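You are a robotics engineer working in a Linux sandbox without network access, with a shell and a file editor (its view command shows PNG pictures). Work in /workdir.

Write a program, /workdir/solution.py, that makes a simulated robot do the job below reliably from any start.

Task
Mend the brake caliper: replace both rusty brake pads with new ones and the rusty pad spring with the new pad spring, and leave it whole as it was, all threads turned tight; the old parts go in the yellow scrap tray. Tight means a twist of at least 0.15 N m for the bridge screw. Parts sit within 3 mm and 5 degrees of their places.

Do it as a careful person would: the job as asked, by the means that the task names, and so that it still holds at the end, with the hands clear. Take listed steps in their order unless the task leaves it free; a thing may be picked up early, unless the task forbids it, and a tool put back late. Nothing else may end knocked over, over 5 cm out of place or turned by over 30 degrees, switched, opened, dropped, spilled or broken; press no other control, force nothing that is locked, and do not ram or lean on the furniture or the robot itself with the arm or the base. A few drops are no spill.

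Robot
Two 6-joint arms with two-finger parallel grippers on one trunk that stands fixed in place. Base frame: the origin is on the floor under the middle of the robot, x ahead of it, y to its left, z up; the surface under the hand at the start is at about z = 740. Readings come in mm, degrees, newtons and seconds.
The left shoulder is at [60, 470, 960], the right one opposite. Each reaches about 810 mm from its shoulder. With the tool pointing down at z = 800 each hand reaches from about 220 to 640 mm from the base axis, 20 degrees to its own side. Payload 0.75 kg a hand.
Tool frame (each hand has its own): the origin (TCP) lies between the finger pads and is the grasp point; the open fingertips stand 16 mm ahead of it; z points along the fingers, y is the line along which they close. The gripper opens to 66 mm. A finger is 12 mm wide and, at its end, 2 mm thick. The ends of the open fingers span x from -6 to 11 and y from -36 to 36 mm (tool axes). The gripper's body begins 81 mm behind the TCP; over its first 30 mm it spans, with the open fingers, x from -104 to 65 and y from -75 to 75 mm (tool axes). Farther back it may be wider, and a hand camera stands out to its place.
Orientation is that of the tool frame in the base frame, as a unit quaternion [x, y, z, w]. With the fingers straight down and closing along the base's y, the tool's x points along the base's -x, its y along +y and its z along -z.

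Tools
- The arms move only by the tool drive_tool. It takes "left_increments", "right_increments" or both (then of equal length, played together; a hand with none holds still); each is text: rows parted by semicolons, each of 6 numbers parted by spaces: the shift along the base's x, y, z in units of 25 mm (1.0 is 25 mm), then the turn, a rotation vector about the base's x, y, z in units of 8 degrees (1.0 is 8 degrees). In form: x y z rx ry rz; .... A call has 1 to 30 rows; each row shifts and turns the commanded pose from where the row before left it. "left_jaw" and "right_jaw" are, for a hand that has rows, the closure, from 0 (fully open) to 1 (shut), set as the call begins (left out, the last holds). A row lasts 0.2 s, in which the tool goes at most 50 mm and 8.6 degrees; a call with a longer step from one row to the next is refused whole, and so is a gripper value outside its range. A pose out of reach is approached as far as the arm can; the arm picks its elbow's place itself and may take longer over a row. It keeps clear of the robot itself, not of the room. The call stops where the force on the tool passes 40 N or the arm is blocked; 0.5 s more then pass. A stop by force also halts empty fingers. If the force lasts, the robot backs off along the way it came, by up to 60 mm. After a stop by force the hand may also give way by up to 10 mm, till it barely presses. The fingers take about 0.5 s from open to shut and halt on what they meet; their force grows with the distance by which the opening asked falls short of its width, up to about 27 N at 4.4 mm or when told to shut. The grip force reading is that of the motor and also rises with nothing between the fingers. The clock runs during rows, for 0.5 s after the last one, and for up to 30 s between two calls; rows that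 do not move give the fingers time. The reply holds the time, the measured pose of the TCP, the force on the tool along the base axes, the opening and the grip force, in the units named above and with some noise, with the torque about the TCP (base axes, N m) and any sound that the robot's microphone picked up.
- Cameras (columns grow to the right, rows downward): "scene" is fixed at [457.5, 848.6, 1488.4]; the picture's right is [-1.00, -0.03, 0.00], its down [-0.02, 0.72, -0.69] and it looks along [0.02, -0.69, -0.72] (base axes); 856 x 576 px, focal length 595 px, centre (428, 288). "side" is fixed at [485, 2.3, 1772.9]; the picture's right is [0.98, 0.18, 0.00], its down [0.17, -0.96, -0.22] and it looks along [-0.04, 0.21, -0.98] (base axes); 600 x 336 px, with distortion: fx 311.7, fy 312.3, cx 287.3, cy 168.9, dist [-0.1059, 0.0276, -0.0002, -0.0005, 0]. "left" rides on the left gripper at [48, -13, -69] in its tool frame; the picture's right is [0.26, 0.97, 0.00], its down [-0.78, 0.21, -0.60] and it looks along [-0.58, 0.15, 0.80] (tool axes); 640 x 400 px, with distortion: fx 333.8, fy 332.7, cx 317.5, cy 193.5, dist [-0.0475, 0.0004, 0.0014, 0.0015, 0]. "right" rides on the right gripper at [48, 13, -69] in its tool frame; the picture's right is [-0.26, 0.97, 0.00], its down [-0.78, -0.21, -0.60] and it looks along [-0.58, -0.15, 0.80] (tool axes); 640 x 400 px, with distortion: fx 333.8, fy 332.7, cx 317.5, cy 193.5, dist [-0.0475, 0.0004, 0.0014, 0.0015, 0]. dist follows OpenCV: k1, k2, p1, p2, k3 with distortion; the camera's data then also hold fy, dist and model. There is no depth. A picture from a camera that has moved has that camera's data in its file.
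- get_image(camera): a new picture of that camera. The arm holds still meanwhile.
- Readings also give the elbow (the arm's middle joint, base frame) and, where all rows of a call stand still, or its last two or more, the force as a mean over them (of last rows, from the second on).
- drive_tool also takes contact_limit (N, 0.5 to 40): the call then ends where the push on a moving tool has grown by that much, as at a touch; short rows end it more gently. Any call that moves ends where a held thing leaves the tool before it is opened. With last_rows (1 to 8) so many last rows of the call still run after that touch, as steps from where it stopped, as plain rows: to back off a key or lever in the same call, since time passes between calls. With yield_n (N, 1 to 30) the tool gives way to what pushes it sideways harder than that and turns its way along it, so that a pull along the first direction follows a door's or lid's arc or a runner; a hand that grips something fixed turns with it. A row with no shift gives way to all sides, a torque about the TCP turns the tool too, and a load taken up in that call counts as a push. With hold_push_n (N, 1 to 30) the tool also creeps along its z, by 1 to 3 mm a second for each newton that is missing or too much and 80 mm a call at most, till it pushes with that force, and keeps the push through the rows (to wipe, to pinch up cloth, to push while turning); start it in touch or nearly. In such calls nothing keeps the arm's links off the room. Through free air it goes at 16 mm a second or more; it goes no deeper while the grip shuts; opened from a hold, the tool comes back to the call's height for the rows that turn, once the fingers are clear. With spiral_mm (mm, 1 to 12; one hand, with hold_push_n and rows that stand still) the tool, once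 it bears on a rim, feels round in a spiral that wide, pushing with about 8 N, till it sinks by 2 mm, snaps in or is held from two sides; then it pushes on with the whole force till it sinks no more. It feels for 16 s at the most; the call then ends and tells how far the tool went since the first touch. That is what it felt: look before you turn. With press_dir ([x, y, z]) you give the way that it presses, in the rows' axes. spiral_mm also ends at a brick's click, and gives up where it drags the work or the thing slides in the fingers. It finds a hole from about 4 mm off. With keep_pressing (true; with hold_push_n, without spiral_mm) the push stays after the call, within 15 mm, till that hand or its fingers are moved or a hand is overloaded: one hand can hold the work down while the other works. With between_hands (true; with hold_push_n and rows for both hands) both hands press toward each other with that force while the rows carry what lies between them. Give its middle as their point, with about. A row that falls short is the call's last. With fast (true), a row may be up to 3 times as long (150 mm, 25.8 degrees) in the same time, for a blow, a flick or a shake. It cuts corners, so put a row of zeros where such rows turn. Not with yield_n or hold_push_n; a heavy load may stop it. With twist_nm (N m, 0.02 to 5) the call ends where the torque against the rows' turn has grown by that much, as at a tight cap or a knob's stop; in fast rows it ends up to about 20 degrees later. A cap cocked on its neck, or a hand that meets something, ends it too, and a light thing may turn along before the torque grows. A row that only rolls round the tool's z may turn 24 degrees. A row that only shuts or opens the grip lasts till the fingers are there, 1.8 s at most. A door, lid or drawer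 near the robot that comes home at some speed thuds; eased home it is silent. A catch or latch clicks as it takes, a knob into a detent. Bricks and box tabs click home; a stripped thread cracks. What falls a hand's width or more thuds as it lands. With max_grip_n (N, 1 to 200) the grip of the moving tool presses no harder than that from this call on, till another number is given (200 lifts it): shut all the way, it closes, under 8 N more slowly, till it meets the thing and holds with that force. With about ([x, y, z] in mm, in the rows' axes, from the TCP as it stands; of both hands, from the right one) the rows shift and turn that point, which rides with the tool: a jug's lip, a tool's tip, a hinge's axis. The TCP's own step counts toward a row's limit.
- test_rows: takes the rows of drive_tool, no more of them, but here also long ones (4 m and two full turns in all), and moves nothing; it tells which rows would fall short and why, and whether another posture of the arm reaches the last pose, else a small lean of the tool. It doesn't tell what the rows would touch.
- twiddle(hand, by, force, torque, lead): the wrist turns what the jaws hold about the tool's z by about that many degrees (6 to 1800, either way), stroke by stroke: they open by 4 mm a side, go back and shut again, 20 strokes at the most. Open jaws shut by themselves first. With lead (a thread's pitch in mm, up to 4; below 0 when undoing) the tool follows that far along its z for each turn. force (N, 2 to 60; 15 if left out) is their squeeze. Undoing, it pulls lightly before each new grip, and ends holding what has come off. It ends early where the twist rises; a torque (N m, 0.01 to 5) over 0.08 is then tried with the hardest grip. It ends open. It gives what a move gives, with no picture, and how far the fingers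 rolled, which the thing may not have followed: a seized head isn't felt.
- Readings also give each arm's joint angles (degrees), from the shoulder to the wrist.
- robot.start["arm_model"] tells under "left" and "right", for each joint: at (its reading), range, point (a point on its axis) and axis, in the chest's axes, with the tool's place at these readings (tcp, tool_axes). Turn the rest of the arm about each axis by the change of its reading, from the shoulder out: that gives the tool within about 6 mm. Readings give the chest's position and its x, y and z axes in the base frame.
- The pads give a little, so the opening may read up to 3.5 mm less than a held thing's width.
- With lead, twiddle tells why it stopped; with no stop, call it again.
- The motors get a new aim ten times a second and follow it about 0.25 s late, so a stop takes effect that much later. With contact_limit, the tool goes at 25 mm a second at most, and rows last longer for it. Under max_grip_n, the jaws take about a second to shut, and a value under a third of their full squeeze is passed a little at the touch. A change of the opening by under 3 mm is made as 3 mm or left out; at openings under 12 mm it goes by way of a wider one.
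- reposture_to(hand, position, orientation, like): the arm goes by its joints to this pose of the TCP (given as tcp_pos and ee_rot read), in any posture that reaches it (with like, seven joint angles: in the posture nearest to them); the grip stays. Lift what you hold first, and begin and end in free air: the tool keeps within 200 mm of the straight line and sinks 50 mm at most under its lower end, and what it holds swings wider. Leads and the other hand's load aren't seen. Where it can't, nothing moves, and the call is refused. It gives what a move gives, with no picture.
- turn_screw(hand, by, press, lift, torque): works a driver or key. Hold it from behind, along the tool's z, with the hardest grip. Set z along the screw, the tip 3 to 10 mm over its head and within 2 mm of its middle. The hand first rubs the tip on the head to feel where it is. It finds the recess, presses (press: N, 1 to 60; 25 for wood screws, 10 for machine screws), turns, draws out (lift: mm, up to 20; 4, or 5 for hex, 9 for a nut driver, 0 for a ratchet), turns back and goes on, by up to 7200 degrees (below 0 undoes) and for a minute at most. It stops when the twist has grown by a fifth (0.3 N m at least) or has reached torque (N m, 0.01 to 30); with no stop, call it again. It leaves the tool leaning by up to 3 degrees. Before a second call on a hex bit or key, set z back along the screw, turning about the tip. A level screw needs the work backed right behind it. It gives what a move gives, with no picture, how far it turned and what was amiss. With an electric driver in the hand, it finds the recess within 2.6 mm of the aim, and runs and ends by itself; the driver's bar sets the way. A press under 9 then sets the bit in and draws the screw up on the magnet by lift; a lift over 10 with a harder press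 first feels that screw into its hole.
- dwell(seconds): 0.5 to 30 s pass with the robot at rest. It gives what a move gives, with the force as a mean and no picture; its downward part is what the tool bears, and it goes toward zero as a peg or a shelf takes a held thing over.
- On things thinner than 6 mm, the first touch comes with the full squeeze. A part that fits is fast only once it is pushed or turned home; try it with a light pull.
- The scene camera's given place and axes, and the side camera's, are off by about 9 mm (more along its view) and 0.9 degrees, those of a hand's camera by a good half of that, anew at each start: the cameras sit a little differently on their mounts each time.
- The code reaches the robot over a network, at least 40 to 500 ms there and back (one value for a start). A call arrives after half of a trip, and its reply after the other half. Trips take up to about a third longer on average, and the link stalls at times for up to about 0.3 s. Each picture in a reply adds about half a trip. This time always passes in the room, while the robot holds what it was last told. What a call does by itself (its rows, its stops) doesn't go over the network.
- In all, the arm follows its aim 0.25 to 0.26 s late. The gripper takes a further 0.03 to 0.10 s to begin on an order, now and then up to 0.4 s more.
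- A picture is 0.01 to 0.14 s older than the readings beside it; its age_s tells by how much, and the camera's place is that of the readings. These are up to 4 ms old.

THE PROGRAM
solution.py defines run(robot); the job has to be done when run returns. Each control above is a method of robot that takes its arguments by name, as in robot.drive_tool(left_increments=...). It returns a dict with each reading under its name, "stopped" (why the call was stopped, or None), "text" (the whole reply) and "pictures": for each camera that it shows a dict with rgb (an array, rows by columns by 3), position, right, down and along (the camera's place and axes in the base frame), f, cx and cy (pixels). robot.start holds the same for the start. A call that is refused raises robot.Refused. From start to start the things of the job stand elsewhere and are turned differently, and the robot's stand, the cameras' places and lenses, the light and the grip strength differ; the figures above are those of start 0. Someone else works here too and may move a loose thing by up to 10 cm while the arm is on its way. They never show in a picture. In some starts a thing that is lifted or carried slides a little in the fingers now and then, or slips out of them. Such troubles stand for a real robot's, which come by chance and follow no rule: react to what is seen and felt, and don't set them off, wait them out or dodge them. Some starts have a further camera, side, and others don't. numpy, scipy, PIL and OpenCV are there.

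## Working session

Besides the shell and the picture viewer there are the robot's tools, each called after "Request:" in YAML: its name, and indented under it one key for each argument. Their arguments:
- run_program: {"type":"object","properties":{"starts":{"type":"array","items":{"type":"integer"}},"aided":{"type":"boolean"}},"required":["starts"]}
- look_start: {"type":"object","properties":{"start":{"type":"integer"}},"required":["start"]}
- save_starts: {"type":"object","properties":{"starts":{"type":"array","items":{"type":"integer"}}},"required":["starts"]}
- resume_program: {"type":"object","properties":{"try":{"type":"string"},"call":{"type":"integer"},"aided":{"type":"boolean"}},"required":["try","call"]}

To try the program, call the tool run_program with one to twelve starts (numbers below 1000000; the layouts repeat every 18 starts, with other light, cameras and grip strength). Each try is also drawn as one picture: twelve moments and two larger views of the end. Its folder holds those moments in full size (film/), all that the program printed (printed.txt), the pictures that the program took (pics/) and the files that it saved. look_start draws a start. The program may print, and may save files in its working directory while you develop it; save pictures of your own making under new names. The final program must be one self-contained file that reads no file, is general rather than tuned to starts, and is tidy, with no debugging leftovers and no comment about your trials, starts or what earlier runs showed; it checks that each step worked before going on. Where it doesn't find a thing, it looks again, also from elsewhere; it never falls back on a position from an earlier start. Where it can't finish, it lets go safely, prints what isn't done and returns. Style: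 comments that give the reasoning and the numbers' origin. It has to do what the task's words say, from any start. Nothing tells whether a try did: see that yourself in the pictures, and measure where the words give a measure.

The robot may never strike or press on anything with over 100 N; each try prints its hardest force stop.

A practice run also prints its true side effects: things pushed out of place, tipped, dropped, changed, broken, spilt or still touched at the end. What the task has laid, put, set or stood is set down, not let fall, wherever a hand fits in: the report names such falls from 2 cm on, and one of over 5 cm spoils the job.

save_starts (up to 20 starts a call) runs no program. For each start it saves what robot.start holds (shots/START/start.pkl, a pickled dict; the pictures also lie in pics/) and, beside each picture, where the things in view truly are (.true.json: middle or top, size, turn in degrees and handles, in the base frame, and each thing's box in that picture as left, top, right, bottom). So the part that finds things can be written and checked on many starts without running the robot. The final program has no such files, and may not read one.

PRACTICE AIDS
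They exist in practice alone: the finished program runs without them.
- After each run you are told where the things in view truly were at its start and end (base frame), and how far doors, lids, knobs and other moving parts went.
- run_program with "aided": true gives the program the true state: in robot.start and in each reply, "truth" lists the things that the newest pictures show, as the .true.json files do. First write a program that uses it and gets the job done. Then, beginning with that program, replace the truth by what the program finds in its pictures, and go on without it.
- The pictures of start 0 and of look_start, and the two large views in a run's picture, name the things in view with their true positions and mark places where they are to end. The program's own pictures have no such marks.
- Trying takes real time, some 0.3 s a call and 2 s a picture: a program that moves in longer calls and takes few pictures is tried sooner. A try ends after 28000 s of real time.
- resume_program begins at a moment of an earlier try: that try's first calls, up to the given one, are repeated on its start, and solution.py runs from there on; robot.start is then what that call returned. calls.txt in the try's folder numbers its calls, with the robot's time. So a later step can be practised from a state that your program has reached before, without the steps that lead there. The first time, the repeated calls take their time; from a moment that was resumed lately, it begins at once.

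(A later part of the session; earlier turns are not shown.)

```bash
cd /workdir && cat src/h_hand.py src/c_parts.py
```

```text
# ---------------------------------------------------------------------------------------------
# Picking parts up and setting them down.
# ---------------------------------------------------------------------------------------------

def pinches(point, axis, width, play, extra=0., slant=0):
    """Grips that close along an axis at a point of a part, at every lean about that axis.

    Each is the tool's pose in the part's axes, the opening it reads, the opening to come with,
    and an added cost. A fingertip that leans, or slants to the other one's side, reaches lower
    with one corner, so it grips higher."""
    grips = []
    for closing in (axis, -axis):
        for lean in range(-45, 46, 5):
            along = turn(closing * lean) @ -EZ
            axes = turn(np.cross(axis, EZ) * slant) @ np.array([np.cross(closing, along), closing, along]).T
            tips = np.add(point, EZ * (4 * abs(axes[2, 0]) + .4 * (width + play) * abs(axes[2, 1])))
            grips.append((pose(tips - axes @ TIP, axes), width, width + play, extra))
    return grips


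class Part(Thing):
    """A thing to be carried. `draw` is how far it has to rise to be out of the caliper.

    `makeshifts` are crooked grips, good enough to fetch it out of a corner."""

    def __init__(self, name, shape, paint, rests, grips, draw, makeshifts=()):
        super().__init__(name, shape, paint, rests)
        self.proper, self.makeshifts, self.draw = grips, makeshifts, draw
        self.offer(grips)

    def offer(self, grips):
        self.grips, self.widths, self.openings, self.extras = (np.array(x) for x in zip(*grips))


def held_doubt(local, mm, degrees):
    """The doubt about a held part: between flat fingers it can only slide and swing."""
    to_part = np.kron(np.eye(2), local[:3, :3].T) @ lever(local[:3, 3] - TIP)
    return to_part @ spread((mm, .25, mm), (.4, degrees, .4)) @ to_part.T


class Handler(Mover):
    RELAY = 5.      # what setting a part down on the way and gripping it anew counts, in strain

    def strains(self, part, places, lift):
        """For each arm, place and grip: the worst strain of coming, gripping and lifting."""
        tools = places[:, None] @ part.grips
        return part.extras + np.array([np.max([arm.strain(tools), arm.strain(raised(tools, lift)),
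                                               arm.strain(backed(tools, 40))], axis=0) for arm in self.arms])

    def clear(self, part, place, grip):
        """Whether there is room for the hand; a makeshift grip does with 3 mm less margin."""
        others, tool = self.scenery(without=self.riders(part)), place @ part.grips[grip]
        return all(self.room(backed(tool, back), part.openings[grip], others, True)
                   > -3 * (grip >= len(part.proper)) for back in (0, 30))

    def add_makeshifts(self, part):
        """Offers, beside the proper grips, the few least crooked ones that work where the part lies."""
        part.offer([*part.proper, *part.makeshifts])
        here, count = part.place(), len(part.proper)
        costs = self.strains(part, here[None], self.lift_of(part)).min(0)[0, count:]
        usable = (k for k in np.argsort(costs) if np.isfinite(costs[k]) and self.clear(part, here, count + k))
        part.offer([*part.proper, *(part.makeshifts[k] for _, k in zip(range(6), usable))])

    def bench_places(self, part):
        """Poses on bare bench that leave 20 mm free all round the part."""
        xs, ys = np.arange(240, 700, 5.), np.arange(-540, 540, 5.)
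        ground = np.stack(np.meshgrid(xs, ys, [BENCH], indexing="ij"), -1).reshape(-1, 3)
        others = self.scenery(without=self.riders(part))
        free = np.min([self.gaps(ground + EZ * height, others) - height for height in (2, 14)], axis=0) > -.1
        places = np.array([pose((x, y, part.rests[0][2, 3]), rot_z(yaw)) for x in range(320, 621, 25)
                           for y in range(-450, 451, 25) for yaw in range(0, 360, 20)])
        points = places[:, :2, :3] @ part.shape.spots[::10].T + places[:, :2, 3:]
        cells = np.int32((points[:, 0] - xs[0]) / 5), np.int32((points[:, 1] - ys[0]) / 5)
        for usable in (free & self.bare(ground), free):
            margin = 5 * cv2.distanceTransform(np.uint8(usable).reshape(len(xs), -1), cv2.DIST_L2, 3)
            fitting = margin[cells].min(1) > 20
            if fitting.sum() > 100:
                break
        return places[fitting]

    def plan(self, part, places, lift, care=1., extra=0.):
        """The cost of bringing a part to one of these places, and the arm and grip to begin with.

        The last item is None, or a pose on the bench where the part has to be gripped anew."""
        here, grips = part.place(), range(len(part.grips))
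        take = self.strains(part, here[None], self.lift_of(part))
        take[..., [not (np.isfinite(take[..., g]).any() and self.clear(part, here, g)) for g in grips]] = np.inf
        leave = care * self.strains(part, places, lift) + np.reshape(extra, (-1, 1))
        leave[..., len(part.proper):] = np.inf
        direct, index = cheapest(take + leave, lambda a, p, g: self.clear(part, places[p], g))
        best = (direct, self.arms[index[0]], index[2], None) if index else (np.inf, None, None, None)
        if direct > self.RELAY + 1:
            finish = np.array([[cheapest(row[:, g], lambda p: self.clear(part, places[p], g), 4)[0]
                                for g in grips] for row in leave])
            spots = self.bench_places(part)
            between = self.strains(part, spots, 25) / 2
            legs = take + between, between + finish[:, None]
            way = norm(spots[:, :3, 3] - here[:3, 3], axis=1) + norm(spots[:, :3, 3] - places[0, :3, 3], axis=1)
            totals = sum(leg.min((0, 2)) for leg in legs) + way / 600 + self.RELAY

            # These totals leave out whether the hand has room, so they only bound the cost from below.
            for s in np.argsort(totals)[:80]:
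                if totals[s] >= best[0] - .3:
                    break
                (first, index), (second, _) = (
                    cheapest(leg[:, s], lambda a, g: self.clear(part, spots[s], g), 12) for leg in legs)
                total = first + second + way[s] / 600 + self.RELAY
                if total < best[0]:
                    best = total, self.arms[index[0]], index[1], spots[s]
        return best

    def lift_of(self, part):
        """How far a part has to rise to be free; the rack's slots are 16 mm deep."""
        return part.draw if part.base is self.caliper else 30

    def check_place(self, arm, part):
        """Corrects the belief from where the hand is now; someone may have moved the part."""
        picture = self.snap(arm)
        if part.base:
            self.learn(picture, arm, part.base)
        if not self.learn(picture, arm, part, count=20) and part.base is not self.caliper:
            raise Lost(part, "is not where it was")

    def pick(self, arm, part, grip):
        def tool(back=0):
            return backed(part.place() @ part.grips[grip], back)

        self.use(arm)
        arm.open_to(part.openings[grip])
        for back in (90, 40):
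            if arm.joints_for(tool(back)) is not None:
                self.travel(arm, tool(back))
                self.check_place(arm, part)
        arm.glide(tool(16), 6)
        arm.settle(tool(16), 1.2, 2)
        self.check_place(arm, part)
        arm.glide(tool(), 3)
        arm.settle(tool(), 1.5, 1, tries=3)
        arm.shut()
        if not part.widths[grip] - 2.2 < arm.gap < .4 * part.widths[grip] + .6 * part.openings[grip]:
            arm.open_to(part.openings[grip])
            arm.glide(backed(arm.place(), 40))
            raise Lost(part, "was not between the fingers")
        # Shutting centres the part and squares it to the fingers; in their plane it stays put.
        nominal, lift = inv(part.grips[grip]), self.lift_of(part)
        local = motion(change_between(nominal, part.on(arm), TIP) * (1, 0, 1, 0, 1, 0), TIP) @ nominal
        self.put(part, arm, local, held_doubt(local, 1, 1.2))
        arm.held, arm.grip = part, grip
        above = raised(arm.place(), lift)
        arm.glide(above, 4)
        arm.settle(above, 4, 4, tries=3)
        self.check_hold(arm)

    def check_hold(self, arm, over=None):
        """Makes sure the part is still held, and sees whether it has slid in the fingers."""
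        part = arm.held
        if arm.gap < part.widths[arm.grip] - 3:
            raise Lost(part, "slipped out of the fingers")
        picture = self.snap(arm)
        if over:
            self.learn(picture, arm, over)
        if not self.learn(picture, arm, part, count=15, share=.65):
            self.widen(part, held_doubt(part.on(arm), 3, 6))
            self.learn(picture, arm, part, count=15, share=.55)

    def carrying(self, arm, place):
        """The tool's pose that brings the held part to a place."""
        return place @ inv(arm.held.on(arm))

    def release(self, arm, base, local, doubt):
        part, arm.held = arm.held, None
        self.put(part, base, local, doubt)
        arm.follow([arm.joints])    # takes the push off, lest the hand jump as it opens
        arm.open_to(part.openings[arm.grip])
        arm.glide(backed(arm.place(), 20), 4)
        arm.glide(backed(arm.place(), 20), 6)

    def set_down(self, arm, base, local):
        """Stands the held part on the bench or on a base, feeling for the surface."""
        def tool(height):
            return self.carrying(arm, raised(base.place() @ local if base else local, height))

        self.travel(arm, tool(25))
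        self.check_hold(arm, base)
        arm.glide(tool(10), 4)
        arm.settle(tool(10), 3, 2.5, tries=3)
        for depth in (4, 8, 12, 16):
            arm.glide(tool(-depth), 2.5, touching=True)
            if -arm.miss(tool(-depth))[2] > 3.5:
                break
        reached = arm.held.on(base) if base else arm.held.place()
        self.release(arm, base, level(reached, [local]), standing(2, 2))

# ---------------------------------------------------------------------------------------------
# The things of the job. Sizes are in mm, measured by fitting these solids to close pictures.
# Fixtures have their origin on the bench under their middle; loose parts as noted.
# ---------------------------------------------------------------------------------------------

BENCH = 740.        # height of the bench top, from the task
DECK = 96.          # the caliper's machined top face, over the bench
SCREW_SPAN = 56.    # each threaded hole lies this far along the caliper from its middle
PAD_SEAT = 18.5     # a seated pad's middle lies this far from the disc's middle plane
PAD_HEIGHT = 76.    # and this high over the bench
SPRING_SEAT = 90.   # the spring lies on the pads' shoulders, between their tabs
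HEAD_SEAT = 112.    # a tight screw's head bears on the bridge at this height
PITCH = 1.25        # M8
SCREW_FREE = 7.7    # a screw that has left its thread stands this much higher
TRAY_FLOOR = 4.

# Paint, then mean and deviation of colour_features() for it.
PAINTS = [(GREY, (-.1, 0, 0), (.3, .04, .07)), (DARK, (-1.3, 0, 0), (.35, .06, .08)),
          (YELLOW, (-.45, .17, -1.1), (.35, .08, .35)), (RED, (-.8, 1.0, -.5), (.3, .3, .2)),
          (RUST, (-1., .35, -.4), (.35, .1, .14)), (BLUE, (-.6, -.55, .85), (.35, .2, .25)),
          (TEAL, (-.85, -.45, .35), (.3, .13, .1)), (GREEN, (-.6, -.7, -.2), (.3, .2, .12))]


def across(points):
    """Lays an upright prism along x: its outline then spans y and z."""
    return points[:, [2, 0, 1]]


@lru_cache(maxsize=200)
def finger_shape(gap):
    """Both fingers at an opening, in the tool's axes: a wedge to the tip, and the bow behind it."""
    y = gap / 2
    wedge = np.vstack([box((-2, 8), (y, y + 1.7), [16]), box((-16.6, 16.1), (y + 4, y + 19.7), [-25])])
    bow = np.vstack([box((-17.5, 17), (y + 4, y + 21), [-23]), box((-22, 20), [y + 38], [-36]),
                     box((-36, 27), (y + 9, y + 42), [-80])])
    return Shape([Solid(points * (1, side, 1), DARK, trust)
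                  for side in (1, -1) for points, trust in ((wedge, 1), (bow, 0))])


@lru_cache(maxsize=70)
def hand_shape(gap):
    """What may touch things: the fingers, their rail, the motor and a camera on either side."""
    y = gap / 2
    bow = np.vstack([box((-17.5, 17), (y + 4, y + 21), [-23]), box((-23, 23), (y + 6, y + 38), [-40]),
                     box((-19, 19), (y + 6, y + 42), [-80])])
    rail = np.vstack([box((-21, 21), (-75, 75), (-79, -103)), box((-24, 33), (-25, 25), (-79, -103))])
    housing = np.vstack([box([x], (-22, 22), [z]) for x, z in ((-103, -94), (-113, -117), (-72, -140),
                                                               (-25, -105), (-25, -140))])
    bodies = [bow, bow * (1, -1, 1), rail, box((-30, 30), (-32, 32), (-100, -190)), housing,
              box((36, 66), (-25, 25), (-65, -95))]
    return Shape([*finger_shape(gap).solids[::2], *(Solid(points, DARK) for points in bodies)])


def stand_shape():
    """The table that the arms stand on; it is higher than the bench."""
    return Shape([Solid(box((-200, 235), (-700, 700), (0, 150)), DARK, 0)])


def ring(points, halves, paint, trust):
    """Four solids that make up a convex body with an upright rectangular opening through it."""
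    solids = []
    for side in (1, -1):
        for axis, half in enumerate(halves):
            outer = points[side * points[:, axis] > 0]
            inner = outer.copy()
            inner[:, axis] = side * half
            solids.append(Solid(np.vstack([outer, inner]), paint, trust))
    return solids


def caliper_shape():
    """Lengthwise along y. The window for the pads is 52 by 84; four pieces surround it."""
    face = slab(37.9, 67.7, 6.5, (DECK - .4, DECK - .2))
    body = np.vstack([slab(38, 67.8, 6.5, [DECK - .4]), slab(40.7, 70.5, 10, [DECK - 3.2]),
                      slab(41.7, 71.5, 10, (44, DECK - 6)), slab(38.7, 68.5, 10, [39])])
    solids = [Solid(box((-61.7, 61.7), (-103.8, 103.8), (0, 9.7)), TEAL),
              Solid(box((-10.5, 10.5), (-72, 72), (9, 74)), GREY, 0),
              *ring(face, (26, 42), GREY, 1), *ring(body, (26.3, 42.3), RED, .3)]
    for side in (1, -1):
        solids += [Solid(box((side * 26, side * 26.3), (-42, 42), (40, DECK - .4)), DARK, 0),
                   Solid(box((-26, 26), (side * 42, side * 42.3), (40, DECK - .4)), DARK, 0),
                   Solid(np.vstack([box((-10, 10), [side * 60, side * 72], (9, 57)),
                                    box((-10, 10), [side * 90], (9, 35))]), GREY, 0),
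                   Solid(disc(5.5, (DECK - 1, DECK + 4), (0, side * SCREW_SPAN), 3), GREY, 0)]
        for end in (1, -1):
            piston = np.vstack([disc(20.7, (side * 36, side * 52.2), (end * 21, 66), 4),
                                disc(17.7, [side * 55.2], (end * 21, 66), 4)])
            solids += [Solid(across(piston), RED, .2),
                       Solid(across(disc(6.4, (side * 38, side * 50.4), (end * 58, 76), 3)), DARK, .1),
                       Solid(disc(5.3, (9.7, 14), (side * 49.3, end * 91.3), 3), GREY, .3)]
    return Shape(solids)


def rack_shape():
    """The rack of new pads; its two slots run along y."""
    return Shape([Solid(box((-42, 42), (-50, 50), (0, 19.5)), DARK),
                  Solid(box((-42, 42), (-66, 66), (0, 3)), DARK),
                  *(Solid(disc(5.3, (3, 8), (0, y), 3), GREY, .3) for y in (-58, 58))])


def key_shape():
    """The hex key in its block, about the key's shaft; the block runs along +y."""
    handle = np.vstack([slab(37.7, 8.7, 6, (100, 112)), slab(34.7, 4.7, 3, (96, 116))])
    return Shape([Solid(box((-14, 14), (-16, 114), (0, 34.5)), GREY, 0),
                  Solid(box((-14, 14), (-32, 130), (0, 8)), GREY, 0),
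                  Solid(disc(3.2, (34, 90), count=3), DARK), Solid(handle, GREEN),
                  Solid(disc(6, (83.5, 98), count=3), GREEN, .2),
                  *(Solid(disc(4.6, (34.4, 34.6), (0, y)), DARK) for y in (62, 98))])


def tray_shape():
    """Lengthwise along y."""
    body = np.vstack([slab(85, 110, 18, (2, 38)), slab(83, 108, 16, (0, 40))])
    return Shape([Solid(slab(80, 105, 14, (0, TRAY_FLOOR)), YELLOW, 0), *ring(body, (77, 102), YELLOW, 1)])


def pad_shape(plate, lining):
    """Origin in the middle of its 14 x 82 x 64 box; the lining faces +x, the tab is on top."""
    return Shape([Solid(across(slab(41, 22.9, 4.2, (-7, -2.3), (0, -9.1), 4)), plate),
                  Solid(across(slab(13.9, 15.9, 4.5, (-7, -2.3), (0, 15.9), 4)), plate),
                  Solid(across(slab(38.5, 22, 4, (-2.3, 6.8), (0, -9), 4)), lining, .15)])


def bridge_shape():
    """Origin between its feet, level with their soles; lengthwise along y."""
    bar = np.vstack([slab(13.05, 69.2, 13, (9, 15), count=7), slab(12, 68.2, 12, (8, 16), count=7)])
    return Shape([Solid(bar, YELLOW),
                  *(Solid(disc(11.9, (0, 8.5), (0, y)), YELLOW) for y in (-SCREW_SPAN, SCREW_SPAN))])


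def screw_shape():
    """Origin under the head, 13 wide and 8 high; the M8 shank reaches 25 down from there."""
    return Shape([Solid(np.vstack([disc(6.5, (0, 7.5)), disc(5.9, [8.1])]), DARK),
                  Solid(disc(3.5, (-25, 0), count=4), DARK, .5)])


def spring_shape(paint):
    """Origin under its middle. A bent sheet: two flat wings along y and a hump between them."""
    solids = [Solid(box((-19, 19), (-8.2, 8.2), (11.8, 12.6)), paint)]
    for side in (1, -1):
        wall = np.vstack([box((-19, 19), (9.9, 10.7), [0]), box((-19, 19), (7.4, 8.2), [12.6])])
        solids += [Solid(points * (1, side, 1), paint) for points in (wall, box((-19, 19), (10.6, 40), (0, .8)))]
    return Shape(solids)
```

```bash
cd /workdir && cat src/a_geom.py src/b_shape.py x_dev.py x7.py
```

```text
from functools import lru_cache

import cv2
import numpy as np
from scipy.spatial import ConvexHull
from scipy.spatial.transform import Rotation

norm = np.linalg.norm
EX, EY, EZ = np.eye(3)
ORIGIN = np.zeros(3)


# ---------------------------------------------------------------------------------------------
# Poses. A pose is a 4 x 4 matrix in mm. A small change of a pose is six numbers: a shift in mm
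# and a rotation vector in degrees, both along the base axes, turning about a named point.
# ---------------------------------------------------------------------------------------------

def turn(vector):
    return Rotation.from_rotvec(vector, degrees=True).as_matrix()


def turn_of(matrix):
    return Rotation.from_matrix(matrix).as_rotvec(degrees=True)


def rot_x(angle):
    c, s = np.cos(np.radians(angle)), np.sin(np.radians(angle))
    return np.array([[1., 0, 0], [0, c, -s], [0, s, c]])


def rot_y(angle):
    c, s = np.cos(np.radians(angle)), np.sin(np.radians(angle))
    return np.array([[c, 0, s], [0, 1., 0], [-s, 0, c]])


def rot_z(angle):
    c, s = np.cos(np.radians(angle)), np.sin(np.radians(angle))
    return np.array([[c, -s, 0], [s, c, 0], [0, 0, 1.]])


def pose(position=(0, 0, 0), rotation=np.eye(3)):
    result = np.eye(4)
    result[:3, :3], result[:3, 3] = rotation, position
    return result


def inv(a):
    return pose(-a[:3, :3].T @ a[:3, 3], a[:3, :3].T)


def carry(a, points):
    return np.asarray(points, float) @ a[:3, :3].T + a[:3, 3]


def shifted(a, shift):
    return pose(shift) @ a


def raised(a, height):
    return shifted(a, EZ * height)


def backed(tool, distance):
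    """The tool drawn back along its fingers."""
    return tool @ pose((0, 0, -distance))


def motion(change, about=ORIGIN):
    """The pose that applies a change of six numbers about the given point."""
    rotation = turn(change[3:])
    return pose(about + change[:3] - rotation @ about, rotation)


def turned(a, vector, about):
    return motion(np.r_[ORIGIN, vector], about) @ a


def change_between(a, b, about=None):
    """The six numbers that take pose a to pose b, about a's origin unless a point is given."""
    about = a[:3, 3] if about is None else about
    step = b @ inv(a)
    return np.r_[carry(step, about) - about, turn_of(step[:3, :3])]


def unit(vector):
    return vector / norm(vector, axis=-1, keepdims=True)


def angle_between(a, b):
    return np.degrees(np.arccos(np.clip(unit(a) @ unit(b), -1, 1)))


def yaw_of(a):
    return np.degrees(np.arctan2(a[1, 0], a[0, 0]))


def wrapped(angle, period=360):
    return (angle + period / 2) % period - period / 2


def spread(mm, degrees):
    """Covariance of a change, from standard deviations (one number, or one for each axis)."""
    return np.diag(np.r_[np.ones(3) * mm, np.ones(3) * degrees] ** 2)


def lever(offset):
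    """Maps a change about one point to the same change about a point lying `offset` from it."""
    result = np.eye(6)
    result[:3, 3:] = np.radians(np.cross(offset, np.eye(3)))
    return result


# ---------------------------------------------------------------------------------------------
# Shapes. Every thing is a few convex solids, each of one paint.
# ---------------------------------------------------------------------------------------------

GREY, DARK, YELLOW, RED, RUST, BLUE, TEAL, GREEN, STEEL = range(9)


class Solid:
    """A convex hull. `trust` weighs its outline in a fit; at 0 it only hides what lies behind."""

    def __init__(self, points, paint, trust=1.0):
        self.points, self.paint, self.trust = np.asarray(points, float), paint, trust
        hull = ConvexHull(self.points)
        _, first, face = np.unique(hull.equations.round(3) + 0.0, axis=0, return_index=True,
                                   return_inverse=True)
        self.planes, face = hull.equations[first], face.ravel()
        self.edges = [(*sorted(set(hull.simplices[i]) & set(hull.simplices[j])), face[i], face[j])
                      for i, near in enumerate(hull.neighbors) for j in near
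                      if i < j and face[i] != face[j]]


class Shape:
    """Solids that move as one, with points every 1.5 mm along their edges."""

    def __init__(self, solids):
        self.solids = solids
        self.planes = np.vstack([s.planes for s in solids])
        self.starts = np.cumsum([0] + [len(s.planes) for s in solids[:-1]])
        self.paints = np.array([s.paint for s in solids])
        self.corners = np.vstack([s.points for s in solids])
        self.middle = (self.corners.min(0) + self.corners.max(0)) / 2
        self.radius = norm(self.corners - self.middle, axis=1).max()
        rows = []
        for solid, start in zip(solids, self.starts):
            for a, b, face, other in solid.edges if solid.trust else []:
                a, b = solid.points[a], solid.points[b]
                count = int(np.ceil(norm(b - a) / 1.5))
                rows += [np.r_[a + (b - a) * (k + .5) / count, (b - a) / count, start + face,
                               start + other, solid.paint, solid.trust] for k in range(count)]
        rows = np.array(rows).reshape(-1, 10)
        self.spots, self.steps, self.trust = rows[:, :3], rows[:, 3:6], rows[:, 9]
        self.faces, self.spot_paint = rows[:, 6:8].astype(int), rows[:, 8].astype(int)

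    def hit(self, origin, rays):
        """How far along each ray (in its own lengths) the shape begins, and the paint there."""
        slope = (rays @ self.planes[:, :3].T).astype(np.float32)
        slope[slope == 0] = 1e-9
        reach = -(self.planes[:, :3] @ origin + self.planes[:, 3]).astype(np.float32) / slope
        enter = np.maximum.reduceat(np.where(slope < 0, reach, -np.inf), self.starts, axis=1)
        leave = np.minimum.reduceat(np.where(slope > 0, reach, np.inf), self.starts, axis=1)
        enter[(enter >= leave) | (leave <= 0)] = np.inf
        return enter.min(1), self.paints[enter.argmin(1)]

    def clearance(self, points):
        """A lower bound on each point's distance from the shape; below 0 inside it."""
        depth = points @ self.planes[:, :3].T + self.planes[:, 3]
        return np.maximum.reduceat(depth, self.starts, axis=1).min(1)


def joined(*members):
    """One shape from several, each given with its place."""
    return Shape([Solid(carry(place, solid.points), solid.paint, solid.trust)
                  for shape, place in members for solid in shape.solids])


def box(xs, ys, zs):
    return np.array([[x, y, z] for x in xs for y in ys for z in zs], float)


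def slab(half_x, half_y, radius, zs, middle=(0, 0), count=5):
    """Corner points of an upright prism over a rectangle with rounded corners."""
    arc = np.radians(np.linspace(0, 90, count))
    quarter = np.c_[half_x - radius + radius * np.cos(arc), half_y - radius + radius * np.sin(arc)]
    ring = np.vstack([quarter * (a, b) for a in (1, -1) for b in (1, -1)])
    return np.array([[x + middle[0], y + middle[1], z]
                     for x, y in np.unique(ring.round(6), axis=0) for z in zs])


def disc(radius, zs, middle=(0, 0), count=6):
    return slab(radius, radius, radius, zs, middle, count)



# ---- development harness ----
import pickle as _pk, time as _tm, traceback as _tb, builtins as _bi
np.set_printoptions(precision=1, suppress=True, linewidth=250)
RESUME = None
STOP_AFTER = None
LIMIT = 3600
_T = open('trace.txt', 'w', buffering=1)
_S = dict(calls=0, time=0., truth=None, pics=0, job=None, origin=None, depth=0)
def tr(*a): _bi.print('%4d %5.0f' % (_S['calls'], _S['time']), *a, file=_T)
def print(*a): tr('##', *a); (a and str(a[0]).startswith(('  ', 'Stopped', 'The ', 'Not'))) and _bi.print('%d %.0fs' % (_S['calls'], _S['time']), *a)
class _Spy:
    def __init__(s, robot): s._r, s.start, s.Refused = robot, robot.start, robot.Refused
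    def __getattr__(s, name):
        f = getattr(s._r, name)
        def g(**k):
            _S['calls'] += 1
            if _S['time'] > LIMIT: raise RuntimeError('harness time limit')
            try: r = f(**k)
            except s.Refused as e: tr('REFUSED', name, e); raise
            _S['time'] = r.get('time', _S['time'])
            if name == 'get_image':
                _S['pics'] += 1; t = r.get('truth'); _S['truth'] = t['things'] if isinstance(t, dict) else t; _S['data'] = r['pictures'][k['camera']]
            else:
                extra = [l for l in r['text'].split('\n') if not l.startswith(('chest', 'left_', 'right_', 'time', 'left ', 'right '))]
                if r.get('stopped') or 'out of reach' in r['text'] or 'sound' in r['text'] or 'hear' in r['text']: tr('REPLY', name, r.get('stopped'), '|', ' '.join(extra)[:200])
            return r
        return g
_NAMES = {'new pad': ('new brake pad', 0), 'rusty pad': ('rusty brake pad', 0), 'new spring': ('new pad spring', 6.3), 'rusty spring': ('rusty pad spring', 6.3),
          'bridge': ('pad bridge', 8), 'first screw': ('bridge screw', -8.5), 'second screw': ('bridge screw', -8.5), 'scrap tray': ('yellow scrap tray', 20)}
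def _rel(thing):
    job = _S['job']; P = thing.place()
    if job.caliper.known():
        C = job.caliper.place(); C = C @ pose(rotation=rot_z(180 * (C[0, 0] < 0))); P = inv(C) @ P
    return P
def _vs(thing):
    if thing.name not in _NAMES or not thing.known(): return ''
    n, dz = _NAMES[thing.name]; P = _rel(thing); c = carry(P, (0, 0, dz)); s = 'at %s yaw %.0f tilt %.0f' % (c, yaw_of(P), angle_between(P[:3, 2], EZ))
    ts = [t for t in _S['truth'] or [] if t['name'] == n]
    if ts and _S['origin'] is not None:
        t = min(ts, key=lambda t: norm(t['centre'] - _S['origin'] - c))
        s += ' ERR %s yaw %.0f tilt %s' % (c - (t['centre'] - _S['origin']), wrapped(yaw_of(P) - t['yaw'] - 90, 180), t.get('tilt'))
    return s
_fits = []
_fit = fit
def fit(*a, **k): r = _fit(*a, **k); _S['fit'] = r; return r
def _wrap(cls, name, before=None, after=None):
    f = getattr(cls, name)
    def g(self, *a, **k):
        if before: before(self, *a, **k)
        r = f(self, *a, **k)
        if after: after(r, self, *a, **k)
        return r
    setattr(cls, name, g)
def _state(job):
    ref = lambda b: None if b is None else ('arm', job.arms.index(b)) if b in job.arms else ('thing', job.things.index(b))
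    plain = lambda o, skip: {k: v for k, v in vars(o).items() if k not in skip and isinstance(v, (int, float, str, bool, np.ndarray, np.generic, type(None)))}
    return dict(state=job.state.copy(), doubt=job.doubt.copy(), things=[(ref(t.base), plain(t, ('errors', 'base', 'span', 'grips', 'widths', 'openings', 'extras'))) for t in job.things],
                arms=[(ref(a.held), plain(a, ('errors', 'held', 'span'))) for a in job.arms], busy=ref(job.busy), job=plain(job, ('state', 'doubt', 'busy')), casts=job.casts)
def _restore(job, st):
    de = lambda r: None if r is None else (job.arms if r[0] == 'arm' else job.things)[r[1]]
    job.state[:] = st['state']; job.doubt[:] = st['doubt']; job.busy = de(st['busy']); vars(job).update(st['job']); job.casts = st['casts']
    for t, (b, v) in zip(job.things, st['things']): vars(t).update(v); t.base = de(b)
    for a, (h, v) in zip(job.arms, st['arms']): vars(a).update(v); a.held = de(h)
def _b_learn(self, picture, arm, thing, along=(), **k): _S['pre'] = _state(self); _S['was'] = inv(arm.camera()) @ thing.place()
def _a_learn(ok, self, picture, arm, thing, along=(), **k):
    f = _S['fit']; now = inv(arm.camera()) @ thing.place(); d = change_between(np.eye(4), inv(_S['was']) @ now, thing.shape.middle)
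    tr('  learn#%d p%d' % (len(_fits), _S['pics']), arm.side[0], thing.name, 'ok' if ok else 'NO', '%d/%.2f' % (f.count, f.share), 'd %.1f/%.1f' % (norm(d[:3]), norm(d[3:])), _vs(thing))
    st = _S['pre']; st['doubt'] = st['doubt'].astype(np.float32)
    _fits.append(dict(pic=_S['pics'], call=_S['calls'], side=arm.side, thing=self.things.index(thing) if thing in self.things else None, along=[self.things.index(x) for x in along], k=k, st=st, ok=ok, truth=_S['truth']))
_wrap(Cell, 'learn', _b_learn, _a_learn)
_pics = {}
def _a_pic(p, self, camera): _pics[_S['pics']] = dict(_S['data'], rgb=cv2.imencode('.jpg', np.asarray(_S['data']['rgb'], np.uint8), [1, 97, cv2.IMWRITE_JPEG_SAMPLING_FACTOR, cv2.IMWRITE_JPEG_SAMPLING_FACTOR_444])[1], camera=camera)
_wrap(Cell, 'picture', None, _a_pic)
_drv = []
_wrap(Arm, 'drive', lambda self, aims, *a, **k: _S.update(d0=(self.joints.copy(), self.aim.copy())), lambda r, self, aims, *a, **k: _drv.append(dict(
    side=self.side, call=_S['calls'], t=_S['time'], q0=_S['d0'][0], aim0=_S['d0'][1], aims=np.array(aims), q=self.joints.copy(), aim=self.aim.copy(), sag=self.sag.copy(), touching=self.touching,
    held=bool(self.held), stop=r, k=k, M=self.reply[self.side + '_moment'], F=self.reply[self.side + '_wrist_force'], gap=self.gap)))
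_wrap(Arm, 'settle', lambda self, *a, **k: _S.update(c0=_S['calls']), lambda r, self, target, s=0, u=0, point=TIP, **k: tr('  settle', r, _S['calls'] - _S['c0'], self.miss(target, point)))
_wrap(Arm, 'lower', None, lambda r, self, target, e=0, point=TIP, *a, **k: tr('  lower %.1f' % r, self.miss(target, point)))
_wrap(Arm, 'shut', None, lambda r, self: tr('  shut %.1f force %.0f' % (self.gap, self.reply[self.side + '_gripper_force'])))
_wrap(Handler, 'pick', lambda self, arm, part, g: tr('pick', part.name, arm.side, 'grip', g, 'lean %.0f' % angle_between((part.place() @ part.grips[g])[:3, 2], -EZ), arm.rough_joints(part.place() @ part.grips[g]).round(), _vs(part)))
_wrap(Handler, 'set_down', lambda self, arm, base, local: tr('set_down', base and base.name, local[:3, 3], '%.0f' % yaw_of(local)))
_wrap(Handler, 'release', lambda self, arm, base, local, d: tr('release', _vs(arm.held), 'lead', (arm.aim - arm.joints - arm.sag)))
_wrap(Mover, 'find', lambda self, thing, *a, **k: tr('find', thing.name), lambda r, self, thing, *a, **k: tr('found', r, r and thing.place()[:3, 3], r and round(yaw_of(thing.place()))))
_wrap(Spinner, '__init__', None, lambda r, self, *a: tr('spinner', self.arm.side, self.lean, self.low, self.high))
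_wrap(Spinner, 'swing', None, lambda r, self, yaw, *a, **k: k.get('touching') and _S.update(sw='gap %.1f mz %.2f lag %.1f' % (self.arm.gap, -self.arm.reply[self.arm.side + '_moment'][2], (self.arm.aim - self.arm.joints)[5])))
_wrap(Spinner, 'stroke', None, lambda r, self, *a, **k: tr(' stroke', '%.0f' % r[0], r[1], _S.pop('sw', ''), 'rise %.1f' % self.rise()))
_job_init, _steps, _attempt, _run = Job.__init__, Job.steps, Job.attempt, run
def _init(self, robot):
    _job_init(self, robot); _S['job'] = self
    if RESUME:
        ck = _pk.load(open(RESUME, 'rb')); _restore(self, ck['st']); _S.update(calls=ck['calls'], origin=ck['origin'], first=ck['step'], album=ck['album'])
        self.album = [(np.unpackbits(g).reshape(400, 640) > 0, Lens(dict(l, rgb=np.zeros((400, 640)))), c) for g, l, c in ck['album']]
        r = robot.dwell(seconds=.5)
        for a in self.arms: a.note(r)
Job.__init__ = _init
def _my_steps(self):
    st = _steps(self); _S['names'] = [n for n, _ in st]; _S['k'] = _S.get('first', 0)
    return st[_S['k']:STOP_AFTER]
Job.steps = _my_steps
def _my_attempt(self, step):
    alb = [(np.packbits(g), dict(f=l.focal[0], fy=l.focal[1], cx=l.centre[0], cy=l.centre[1], dist=l.dist), c) for g, l, c in self.album]
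    _pk.dump(dict(st=_state(self), calls=_S['calls'], origin=_S['origin'], step=_S['k'], album=alb), open('ck%02d.pkl' % _S['k'], 'wb'))
    tr('CHECKPOINT', _S['k']); _S['k'] += 1
    return _attempt(self, step)
Job.attempt = _my_attempt
def run(robot):
    spy = _Spy(robot); t0 = _tm.time()
    if RESUME: spy.start = _pk.load(open(RESUME.rsplit('/', 1)[0] + '/start.pkl', 'rb'))
    else:
        t = robot.start.get('truth'); t = t['things'] if isinstance(t, dict) else t
        b = [x for x in t or [] if x['name'] == 'pad bridge']
        if b: _S['origin'] = np.array([*b[0]['centre'][:2], 740.])
    _pk.dump(dict(spy.start), open('start.pkl', 'wb'))
    try: _run(spy)
    except Exception: e = _tb.format_exc(); tr(e); _bi.print(e[-700:])
    finally:
        _pk.dump(dict(fits=_fits, pics=_pics, drv=_drv), open('fits.pkl', 'wb'))
        _bi.print('calls %d pics %d sim %.0fs real %.0fs cpu %.0fs' % (_S['calls'], _S['pics'], _S['time'], _tm.time() - t0, _tm.process_time()))

def _yaw(sp):
    sp.job.picture(sp.arm.side); c = _rel(sp.screw)[:3, 3] + _S['origin']
    ts = [t for t in _S['truth'] if t['name'] == 'bridge screw' and norm(t['centre'][:2] - c[:2]) < 10]
    return wrapped(-90 - ts[0]['yaw']) if ts else None
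def _exp(job):
    sp = Spinner(job, job.screws[WHICH]); sp.come_down(); a = sp.arm
    def one(y0, span, tw, h=0, dx=0, pace=2.5):
        sp.screw.local = raised(sp.screw.local, -sp.rise()); sp.higher = h; keep = sp.screw.local
        sp.swing(y0); sp.screw.local = keep @ pose(inv(sp.screw.place())[:3, :3] @ (unit(sp.tool(y0)[:3, 0] * (1, 1, 0)) * dx))
        a.settle(sp.tool(y0), .8, .7, tries=8); m = a.miss(sp.tool(y0))
        st = sp.swing(y0 - span, pace, touching=True, jaw=1, wait=5, rest=2, **(dict(twist_nm=tw) if tw else {})); g = a.gap; y = sp.yaw
        a.open_to(24); sp.screw.local = keep
        return '%d:%s%.0f g%.1f>%s(z%.1f)' % (y0, 'TQ' if 'torque' in str(st) else 'EJ' if st else '', y, g, _yaw(sp), h - m[2])
    def loosen():
        sp.higher = 0; sp.swing(-30); y = _yaw(sp)
        while y > -12: sp.grip(); sp.swing(sp.yaw + 25, 2.5, touching=True); a.open_to(24); y = _yaw(sp)
        return y
    for lean in (22,):
        sp.lean = lean; sp.low, sp.high = -40, 40; a.glide(backed(sp.tool(0), 12), 5); sp.yaw = 0; sp.come_down()
        _bi.print(one(35, 70, None), one(35, 70, None))
        _bi.print(*[one(y0, 55, .15) for y0 in range(0, 60, 10)])
        _bi.print('low', *[one(y0, 55, .15, -2.3) for y0 in (0, 20, 40)])
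        for h, dx in ((0, 0), (0, 2), (0, -2), (1.5, 0), (-1, 0), (-2.3, 0)):
            _bi.print(h, dx, loosen(), *[one(40, 80, None, h, dx, 3.6) for k in range(3)])
Job.steps = lambda self: (_S.update(k=1), [('exp', lambda: _exp(self))])[1]
WHICH, LEANS = 1, (0, 22)
```

```bash
cd /workdir && cat src/d_see.py; cat trs.py trv.sh
```

```text
# ---------------------------------------------------------------------------------------------
# Pictures, and fitting shapes to them.
# ---------------------------------------------------------------------------------------------

def camera_pose(data):
    axes = np.array([data["right"], data["down"], data["along"]], float).T
    return pose(data["position"], Rotation.from_matrix(axes).as_matrix())


def on_plane(camera, rays, height):
    """Where sight lines meet a level plane."""
    rays = rays @ camera[:3, :3].T
    return camera[:3, 3] + rays * (height - camera[2, 3]) / np.minimum(rays[..., 2:], -1e-3)


def over_bench(points):
    return (points[..., 0] > 250) & (points[..., 0] < 850) & (abs(points[..., 1]) < 680)


class Lens:
    def __init__(self, data):
        self.size = np.array(np.shape(data["rgb"])[1::-1])
        self.focal = np.array([data["f"], data.get("fy", data["f"])], float)
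        self.centre = np.array([data["cx"], data["cy"]], float)
        self.dist = np.array(data.get("dist", np.zeros(5)), float)

    def _bend(self, flat):
        k1, k2, p1, p2, k3 = self.dist
        x, y = flat[..., 0], flat[..., 1]
        r2 = np.minimum(x * x + y * y, 2.2)
        gain = 1 + r2 * (k1 + r2 * (k2 + r2 * k3))
        return np.stack([x * gain + 2 * p1 * x * y + p2 * (r2 + 2 * x * x),
                         y * gain + 2 * p2 * x * y + p1 * (r2 + 2 * y * y)], -1)

    def pixels(self, points):
        """Where points given in the camera's own axes show."""
        flat = points[..., :2] / np.maximum(points[..., 2:], 5.)
        return self._bend(np.clip(flat, -4, 4)) * self.focal + self.centre

    def rays(self, pixels):
        """Sight lines through pixels, in the camera's own axes and of depth 1."""
        aim = (np.asarray(pixels, float) - self.centre) / self.focal
        flat = aim.copy()
        for _ in range(5):
            flat += aim - self._bend(flat)
        return np.concatenate([flat, np.ones_like(flat[..., :1])], -1)

    def shows(self, pixels, margin=3):
        return ((pixels >= margin) & (pixels <= self.size - 1 - margin)).all(-1)


class Picture(Lens):
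    """A picture, and for each paint a map of how likely each pixel is to show it."""

    def __init__(self, data, cast=None):
        super().__init__(data)
        self.rgb, self.given, self.lens = np.asarray(data["rgb"], np.float32), camera_pose(data), Lens(data)
        self.grid = np.stack(np.meshgrid(np.arange(2, self.size[0], 4), np.arange(2, self.size[1], 4)), -1)
        self.cast = cast
        features = self._colour_features()
        odds = np.zeros((STEEL + 1, *self.rgb.shape[:2]), np.float32)
        for paint, mean, deviation in PAINTS:
            miss = (((features - np.float32(mean)) / np.float32(deviation)) ** 2).sum(2)
            odds[paint] = (1 + miss / 6) ** -4.5 / np.prod(deviation)
        self.paint = odds / odds.sum(0)
        # Bright steel shines from dark grey to white, but always about 0.09 bluer than the bench.
        tint = cv2.GaussianBlur(features[..., 2], (0, 0), .9)
        self.paint[STEEL] = self.paint[GREY] * np.clip(np.minimum(tint - .03, .24 - tint) / .035, 0, 1)

    def _colour_features(self):
        """Log brightness, red-green and blue-yellow, all relative to the bench's grey."""
        logs = np.log(self.rgb[2::4, 2::4] + 10)
        light = logs.mean(2)
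        grey = (np.ptp(logs, axis=2) < .33) & (light >= np.percentile(light, 95) - .45)
        if self.cast is None:
            bench = grey & over_bench(on_plane(self.given, self.rays(self.grid), BENCH))
            self.cast = np.median((logs - light[..., None])[bench], axis=0) if bench.any() else np.zeros(3)
        white = self.cast + (np.median(light[grey]) if grey.sum() > 100 else np.log(180))
        logs = np.log(cv2.GaussianBlur(self.rgb, (0, 0), .7) + 10) - np.float32(white - .05)
        red, green, blue = np.moveaxis(logs, 2, 0)
        return np.dstack([(red + green + blue) / 3, red - green, blue - (red + green) / 2])

    def uncovered(self, camera, things):
        """For every fourth pixel, whether none of the things shows there."""
        depth = first_hit(camera, self.rays(self.grid.reshape(-1, 2)), things)[0]
        return np.isinf(depth).reshape(self.grid.shape[:2])


def sample(image, pixels):
    pixels = pixels.astype(np.float32)
    return cv2.remap(image, pixels[..., 0], pixels[..., 1], cv2.INTER_LINEAR,
                     borderMode=cv2.BORDER_REPLICATE)


def first_hit(camera, rays, things):
    """Depth and paint of the nearest thing along sight lines; the bench counts as grey."""
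    depth, paint = np.full(len(rays), np.inf), np.full(len(rays), GREY)
    for shape, place in things:
        local = inv(place) @ camera
        turned_rays = rays @ local[:3, :3].T
        off = norm(np.cross(unit(turned_rays), shape.middle - local[:3, 3]), axis=1)
        near = np.flatnonzero(off < shape.radius)
        if len(near):
            reach, colour = shape.hit(local[:3, 3], turned_rays[near])
            paint[near] = np.where(reach < depth[near], colour, paint[near])
            depth[near] = np.minimum(depth[near], reach)
    return depth, paint


class Outline:
    """The points where some things' silhouettes should part two paints in a picture."""

    def __init__(self, picture, camera, things, others=(), margin=3, most=420, side=2.5):
        parts = []
        for shape, place in things:
            facing = shape.planes @ np.r_[carry(inv(place), camera[:3, 3]), 1] > 0
            rim = facing[shape.faces[:, 0]] != facing[shape.faces[:, 1]]
            outward = shape.planes[shape.faces[rim], :3].sum(1)
            parts.append((carry(place, shape.spots[rim]), shape.steps[rim] @ place[:3, :3].T,
                          outward @ place[:3, :3].T, shape.spot_paint[rim], shape.trust[rim]))
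        points, steps, outward, paint, trust = (np.concatenate(x) for x in zip(*parts))
        view = inv(camera)
        local = carry(view, points)
        pixels = picture.pixels(local)
        along = picture.pixels(carry(view, points + .1 * steps)) - pixels
        length = 10 * norm(along, axis=1) * picture.shows(pixels, margin) * (local[:, 2] > 15)
        # One point for about every 3 px of outline, so that near and far edges count alike.
        marks = np.cumsum(length) // max(3., length.sum() / (2 * most))
        keep = np.flatnonzero(np.diff(marks, prepend=0) > 0)
        points, outward, paint, trust, local, pixels, along = (
            x[keep] for x in (points, outward, paint, trust, local, pixels, along))
        normals = unit(along[:, ::-1] * (1, -1))
        out = picture.pixels(carry(view, points + .01 * outward)) - pixels
        normals *= np.where((out * normals).sum(1) < 0, -1, 1)[:, None]
        probes = np.vstack([pixels + k * normals for k in (-.5, -side, .7, side)])
        depth, seen = first_hit(camera, picture.rays(probes), [*things, *others])
        depth, seen = depth.reshape(4, -1), seen.reshape(4, -1)
        keep = ((depth[0] > local[:, 2] - 2.5) & (seen[0] == paint) & (seen[1] == paint)
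                & (seen[2] == seen[3]) & (seen[3] != paint))
        self.points, self.pixels, self.normals = points[keep], pixels[keep], normals[keep]
        self.inner, self.outer, self.trust = paint[keep], seen[3][keep], trust[keep]
        self.picture, self.view = picture, view

    def slopes(self, about):
        """Pixels of travel of each point for each of the six numbers of a change."""
        moved = [carry(self.view @ motion(.01 * change, about), self.points) for change in np.eye(6)]
        return np.moveaxis(self.picture.pixels(np.array(moved)) - self.pixels, 0, 2) * 100

    def edges(self, reach):
        """Along each normal: offsets of colour steps, and how well each suits the two paints."""
        offsets = np.arange(-reach - 3, reach + 3.1, .5)
        line = self.pixels[:, None] + offsets[:, None] * self.normals[:, None]
        along = self.normals[:, None, ::-1] * (1, -1)
        colours = sum(sample(self.picture.rgb, line + k * along) for k in (-1, 0, 1)) / 3
        lead = np.zeros(line.shape[:2])
        for paint in set(self.inner) | set(self.outer):
            sign = 1. * (self.inner == paint) - .5 * (self.outer == paint)
            lead += sign[:, None] * sample(self.picture.paint[paint], line)
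        count = len(offsets) - 12
        suits = sum(lead[:, k:k + count] - lead[:, 12 - k:12 - k + count] for k in (0, 1, 2, 3)) / 4
        slope = sum(colours[:, 6 + k:6 + k + count] - colours[:, 6 - k:6 - k + count] for k in (1, 2))
        slope = norm(slope, axis=2)
        before, here, after = slope[:, :-2], slope[:, 1:-1], slope[:, 2:]
        peak = (here > before) & (here >= after) & self.picture.shows(line[:, 7:-7], 2)
        fine = .25 * (before - after) / np.minimum(before - 2 * here + after, -1e-6)
        worth = np.clip(suits[:, 1:-1], 0, 1) * (here / slope.max(1, keepdims=True).clip(12)) ** .5
        return offsets[7:-7] + np.clip(fine, -.25, .25), peak * worth


class Fit:
    """A fitted motion of the things (base frame), its covariance and how much outline agreed."""

    def __init__(self, step, covariance=None, count=0, share=0.):
        self.step, self.covariance, self.count, self.share = step, covariance, count, share

    def good(self, count=40, share=.6):
        return self.count >= count and self.share >= share


def contrast(line, paints, free, pixels, side):
    """For trial places of an outline's points: how well they part their paints, summed."""
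    score, valid = 0, True
    for sign in (-1, 1):
        x, y = np.moveaxis(np.rint(pixels + sign * side * line.normals).astype(int), -1, 0)
        valid &= free[(y // 4 + 1).clip(0, free.shape[0] - 1), (x // 4 + 1).clip(0, free.shape[1] - 1)]
        x, y = x.clip(0, paints.shape[2] - 1), y.clip(0, paints.shape[1] - 1)
        score = score - sign * (paints[line.inner, y, x] - .5 * paints[line.outer, y, x])
    return (score * valid).sum(-1)


def blurred(paints, blur):
    return np.array([cv2.GaussianBlur(paint, (0, 0), blur) for paint in paints])


def rough_search(picture, camera, things, others, covariance, about):
    """A change within the covariance under which the outline parts the right paints best."""
    line = Outline(picture, camera, things, margin=-70, most=200, side=4)
    if len(line.points) < 10:
        return np.zeros(6)
    free, chance = np.pad(picture.uncovered(camera, others), 1), np.random.default_rng(0)
    slopes, root = line.slopes(about), np.linalg.cholesky(covariance)
    mean, scatter = np.zeros(6), 1.3 * np.eye(6)
    for blur, counts in ((4, (3000, 1000)), (2.5, (600, 600)), (1.5, (400, 400))):
        paints = blurred(picture.paint, blur)
        for count in counts:
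            draws = mean + chance.standard_normal((count, 6)) @ scatter.T
            pixels = line.pixels + np.tensordot(draws @ root.T, slopes, (1, 2))
            score = contrast(line, paints, free, pixels, blur + 1) - .4 * (draws ** 2).sum(1)
            best = draws[np.argsort(-score)[:25]]
            mean = best[:10].mean(0)
            scatter = np.linalg.cholesky(np.cov(best.T) + .1 * scatter @ scatter.T)
    return root @ best[0]


def fit(picture, camera, things, others, covariance, about, search=False):
    """Moves `things` as one, within the covariance (about a point), onto their outline."""
    stiffness, change = np.linalg.inv(covariance), np.zeros(6)
    if search:
        change = rough_search(picture, camera, things, others, covariance, about)
    for reach, widths in ((12, (6, 5, 4, 3, 2.5)), (6, (3, 2.2, 1.6, 1.2)), (4, (1.2, .9, .7, .7))):
        step = motion(change, about)
        line = Outline(picture, camera, [(shape, step @ place) for shape, place in things], others)
        if len(line.points) < 8:
            return Fit(np.eye(4))
        offsets, worth = line.edges(reach)
        slopes = (line.normals[:, :, None] * line.slopes(about + change[:3])).sum(1)
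        more = np.zeros(6)
        for width in widths:
            miss = offsets - (slopes @ more)[:, None]
            odds = worth * np.exp(-.5 * (miss / width) ** 2)
            total = odds.sum(1)
            aim = (odds * offsets).sum(1) / (total + 1e-9)
            # Neighbouring points share their errors: about eight of them count as one.
            weight = line.trust * total / (total + .12) / (8 * (.7 * width) ** 2)
            known = stiffness + slopes.T @ (weight[:, None] * slopes)
            more = np.linalg.solve(known, slopes.T @ (weight * aim) - stiffness @ change)
        change = change + more
    agreed = ((abs(offsets - (slopes @ more)[:, None]) < 1.2) & (worth > .2)).any(1)
    return Fit(motion(change, about), np.linalg.inv(known), int(agreed.sum()),
               float(np.average(agreed, weights=line.trust)))



def patches(picture, camera, paint, height, size, free):
    """Points on a level plane where a paint gathers over about `size` mm, the strongest first."""
    points = np.stack(np.meshgrid(np.arange(250, 850, 4.), np.arange(-680, 680, 4.), [height]), -1)[:, :, 0]
    local = carry(inv(camera), points)
    pixels = picture.pixels(local)
    shown = picture.paint[paint] * cv2.resize(np.float32(free), tuple(picture.size))
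    seen = sample(cv2.GaussianBlur(shown, (0, 0), 1), pixels) * picture.shows(pixels) * (local[..., 2] > 30)
    gathered = cv2.GaussianBlur(np.float32(seen), (0, 0), size / 12)
    peaks = (gathered == cv2.dilate(gathered, np.ones((9, 9)))) & (gathered > max(.04, .2 * gathered.max()))
    return points[peaks][np.argsort(-gathered[peaks])]


def hunt(picture, camera, shape, paint, rests, others):
    """Places on the bench where the shape, in one of its resting poses, fits; the best first."""
    free = picture.uncovered(camera, others)
    marked = np.vstack([solid.points for solid in shape.solids if solid.paint == paint])
    size = np.ptp(marked, axis=0).prod() ** (1 / 3)
    steps = np.linspace(-1, 1, 15) * (8 + .3 * size)
    shifts = np.array([[x, y] for x in steps for y in steps])
    height = carry(rests[0], marked.mean(0))[2]
    paints, trials = blurred(picture.paint, 1.5), []
    for point in patches(picture, camera, paint, height, size, free)[:6]:
        for rest in rests:
            place = shifted(rest, (point - carry(rest, marked.mean(0))) * (1, 1, 0))
            line = Outline(picture, camera, [(shape, place)], margin=-40, most=100, side=2)
            if len(line.points) >= 12:
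                pixels = line.pixels + np.tensordot(shifts, line.slopes(point)[..., :2], (1, 2))
                score = contrast(line, paints, np.pad(free, 1), pixels, 2.5) / (len(line.points) + 10)
                trials.append((score.max(), shifted(place, np.r_[shifts[score.argmax()], 0])))
    found = []
    for _, place in sorted(trials, key=lambda trial: -trial[0])[:4]:
        about = carry(place, shape.middle)
        result = fit(picture, camera, [(shape, place)], others, spread((6, 6, 4), (1, 1, 8)), about)
        if result.good(14, .6):
            found.append((result.share - 3 / result.count, result.step @ place))
    return sorted(found, key=lambda entry: -entry[0])
import sys,re
# screw summary: one short token per look / stroke
f='runs/%s/trace.txt'%sys.argv[1];out=[];lo,hi=(int(sys.argv[2]),int(sys.argv[3])) if len(sys.argv)>2 else (0,1e9)
for l in open(f):
    try: c=int(l.split()[0])
    except: continue
    if not lo<=c<=hi: continue
    if '##' in l or 'spinner' in l: out.append('\n'+l.strip()[:110]+' ')
    elif ' stroke' in l:
        m=re.search(r'stroke (\d+) (.*?) (?:gap ([\d.-]+) mz ([\d.-]+) lag ([\d.-]+))? ?rise',l);st=m[2]
        out.append('[%s%s g%s m%s]'%(m[1],'' if st=='None' else ' TQ' if 'torque' in st else ' EJ' if 'left the' in st else ' '+st[:20],m[3],m[4]))
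    elif 'screw' in l and 'learn' in l:
        m=re.search(r'screw (\w+) (\S+).*at \[(.*?)\](?:.*ERR \[(.*?)\] yaw (\S+) tilt (\S+))?',l);z=float(m[3].split()[2])-103.5
        out.append('%s%.1f'%('' if m[1]=='ok' else 'NO',z)+('(%.0f,%s%s)'%(z-float(m[4].split()[2])+.5,m[5],'' if m[6]=='0' else ' t'+m[6]) if m[4] else ''))
print(' '.join(out))
#!/bin/sh
# trv.sh run from to : trace without the routine caliper fits
awk -v a=$2 -v b=$3 '$1>=a && $1<=b' /workdir/runs/$1/trace.txt | grep -v "caliper ok\|CHECKPOINT" | sed 's/  */ /g; s/\[ /[/g; s/ \]/]/g; s/learn#/#/; s/ tilt / t/g; s/ yaw / y/g' | cut -c1-${4:-150}
```

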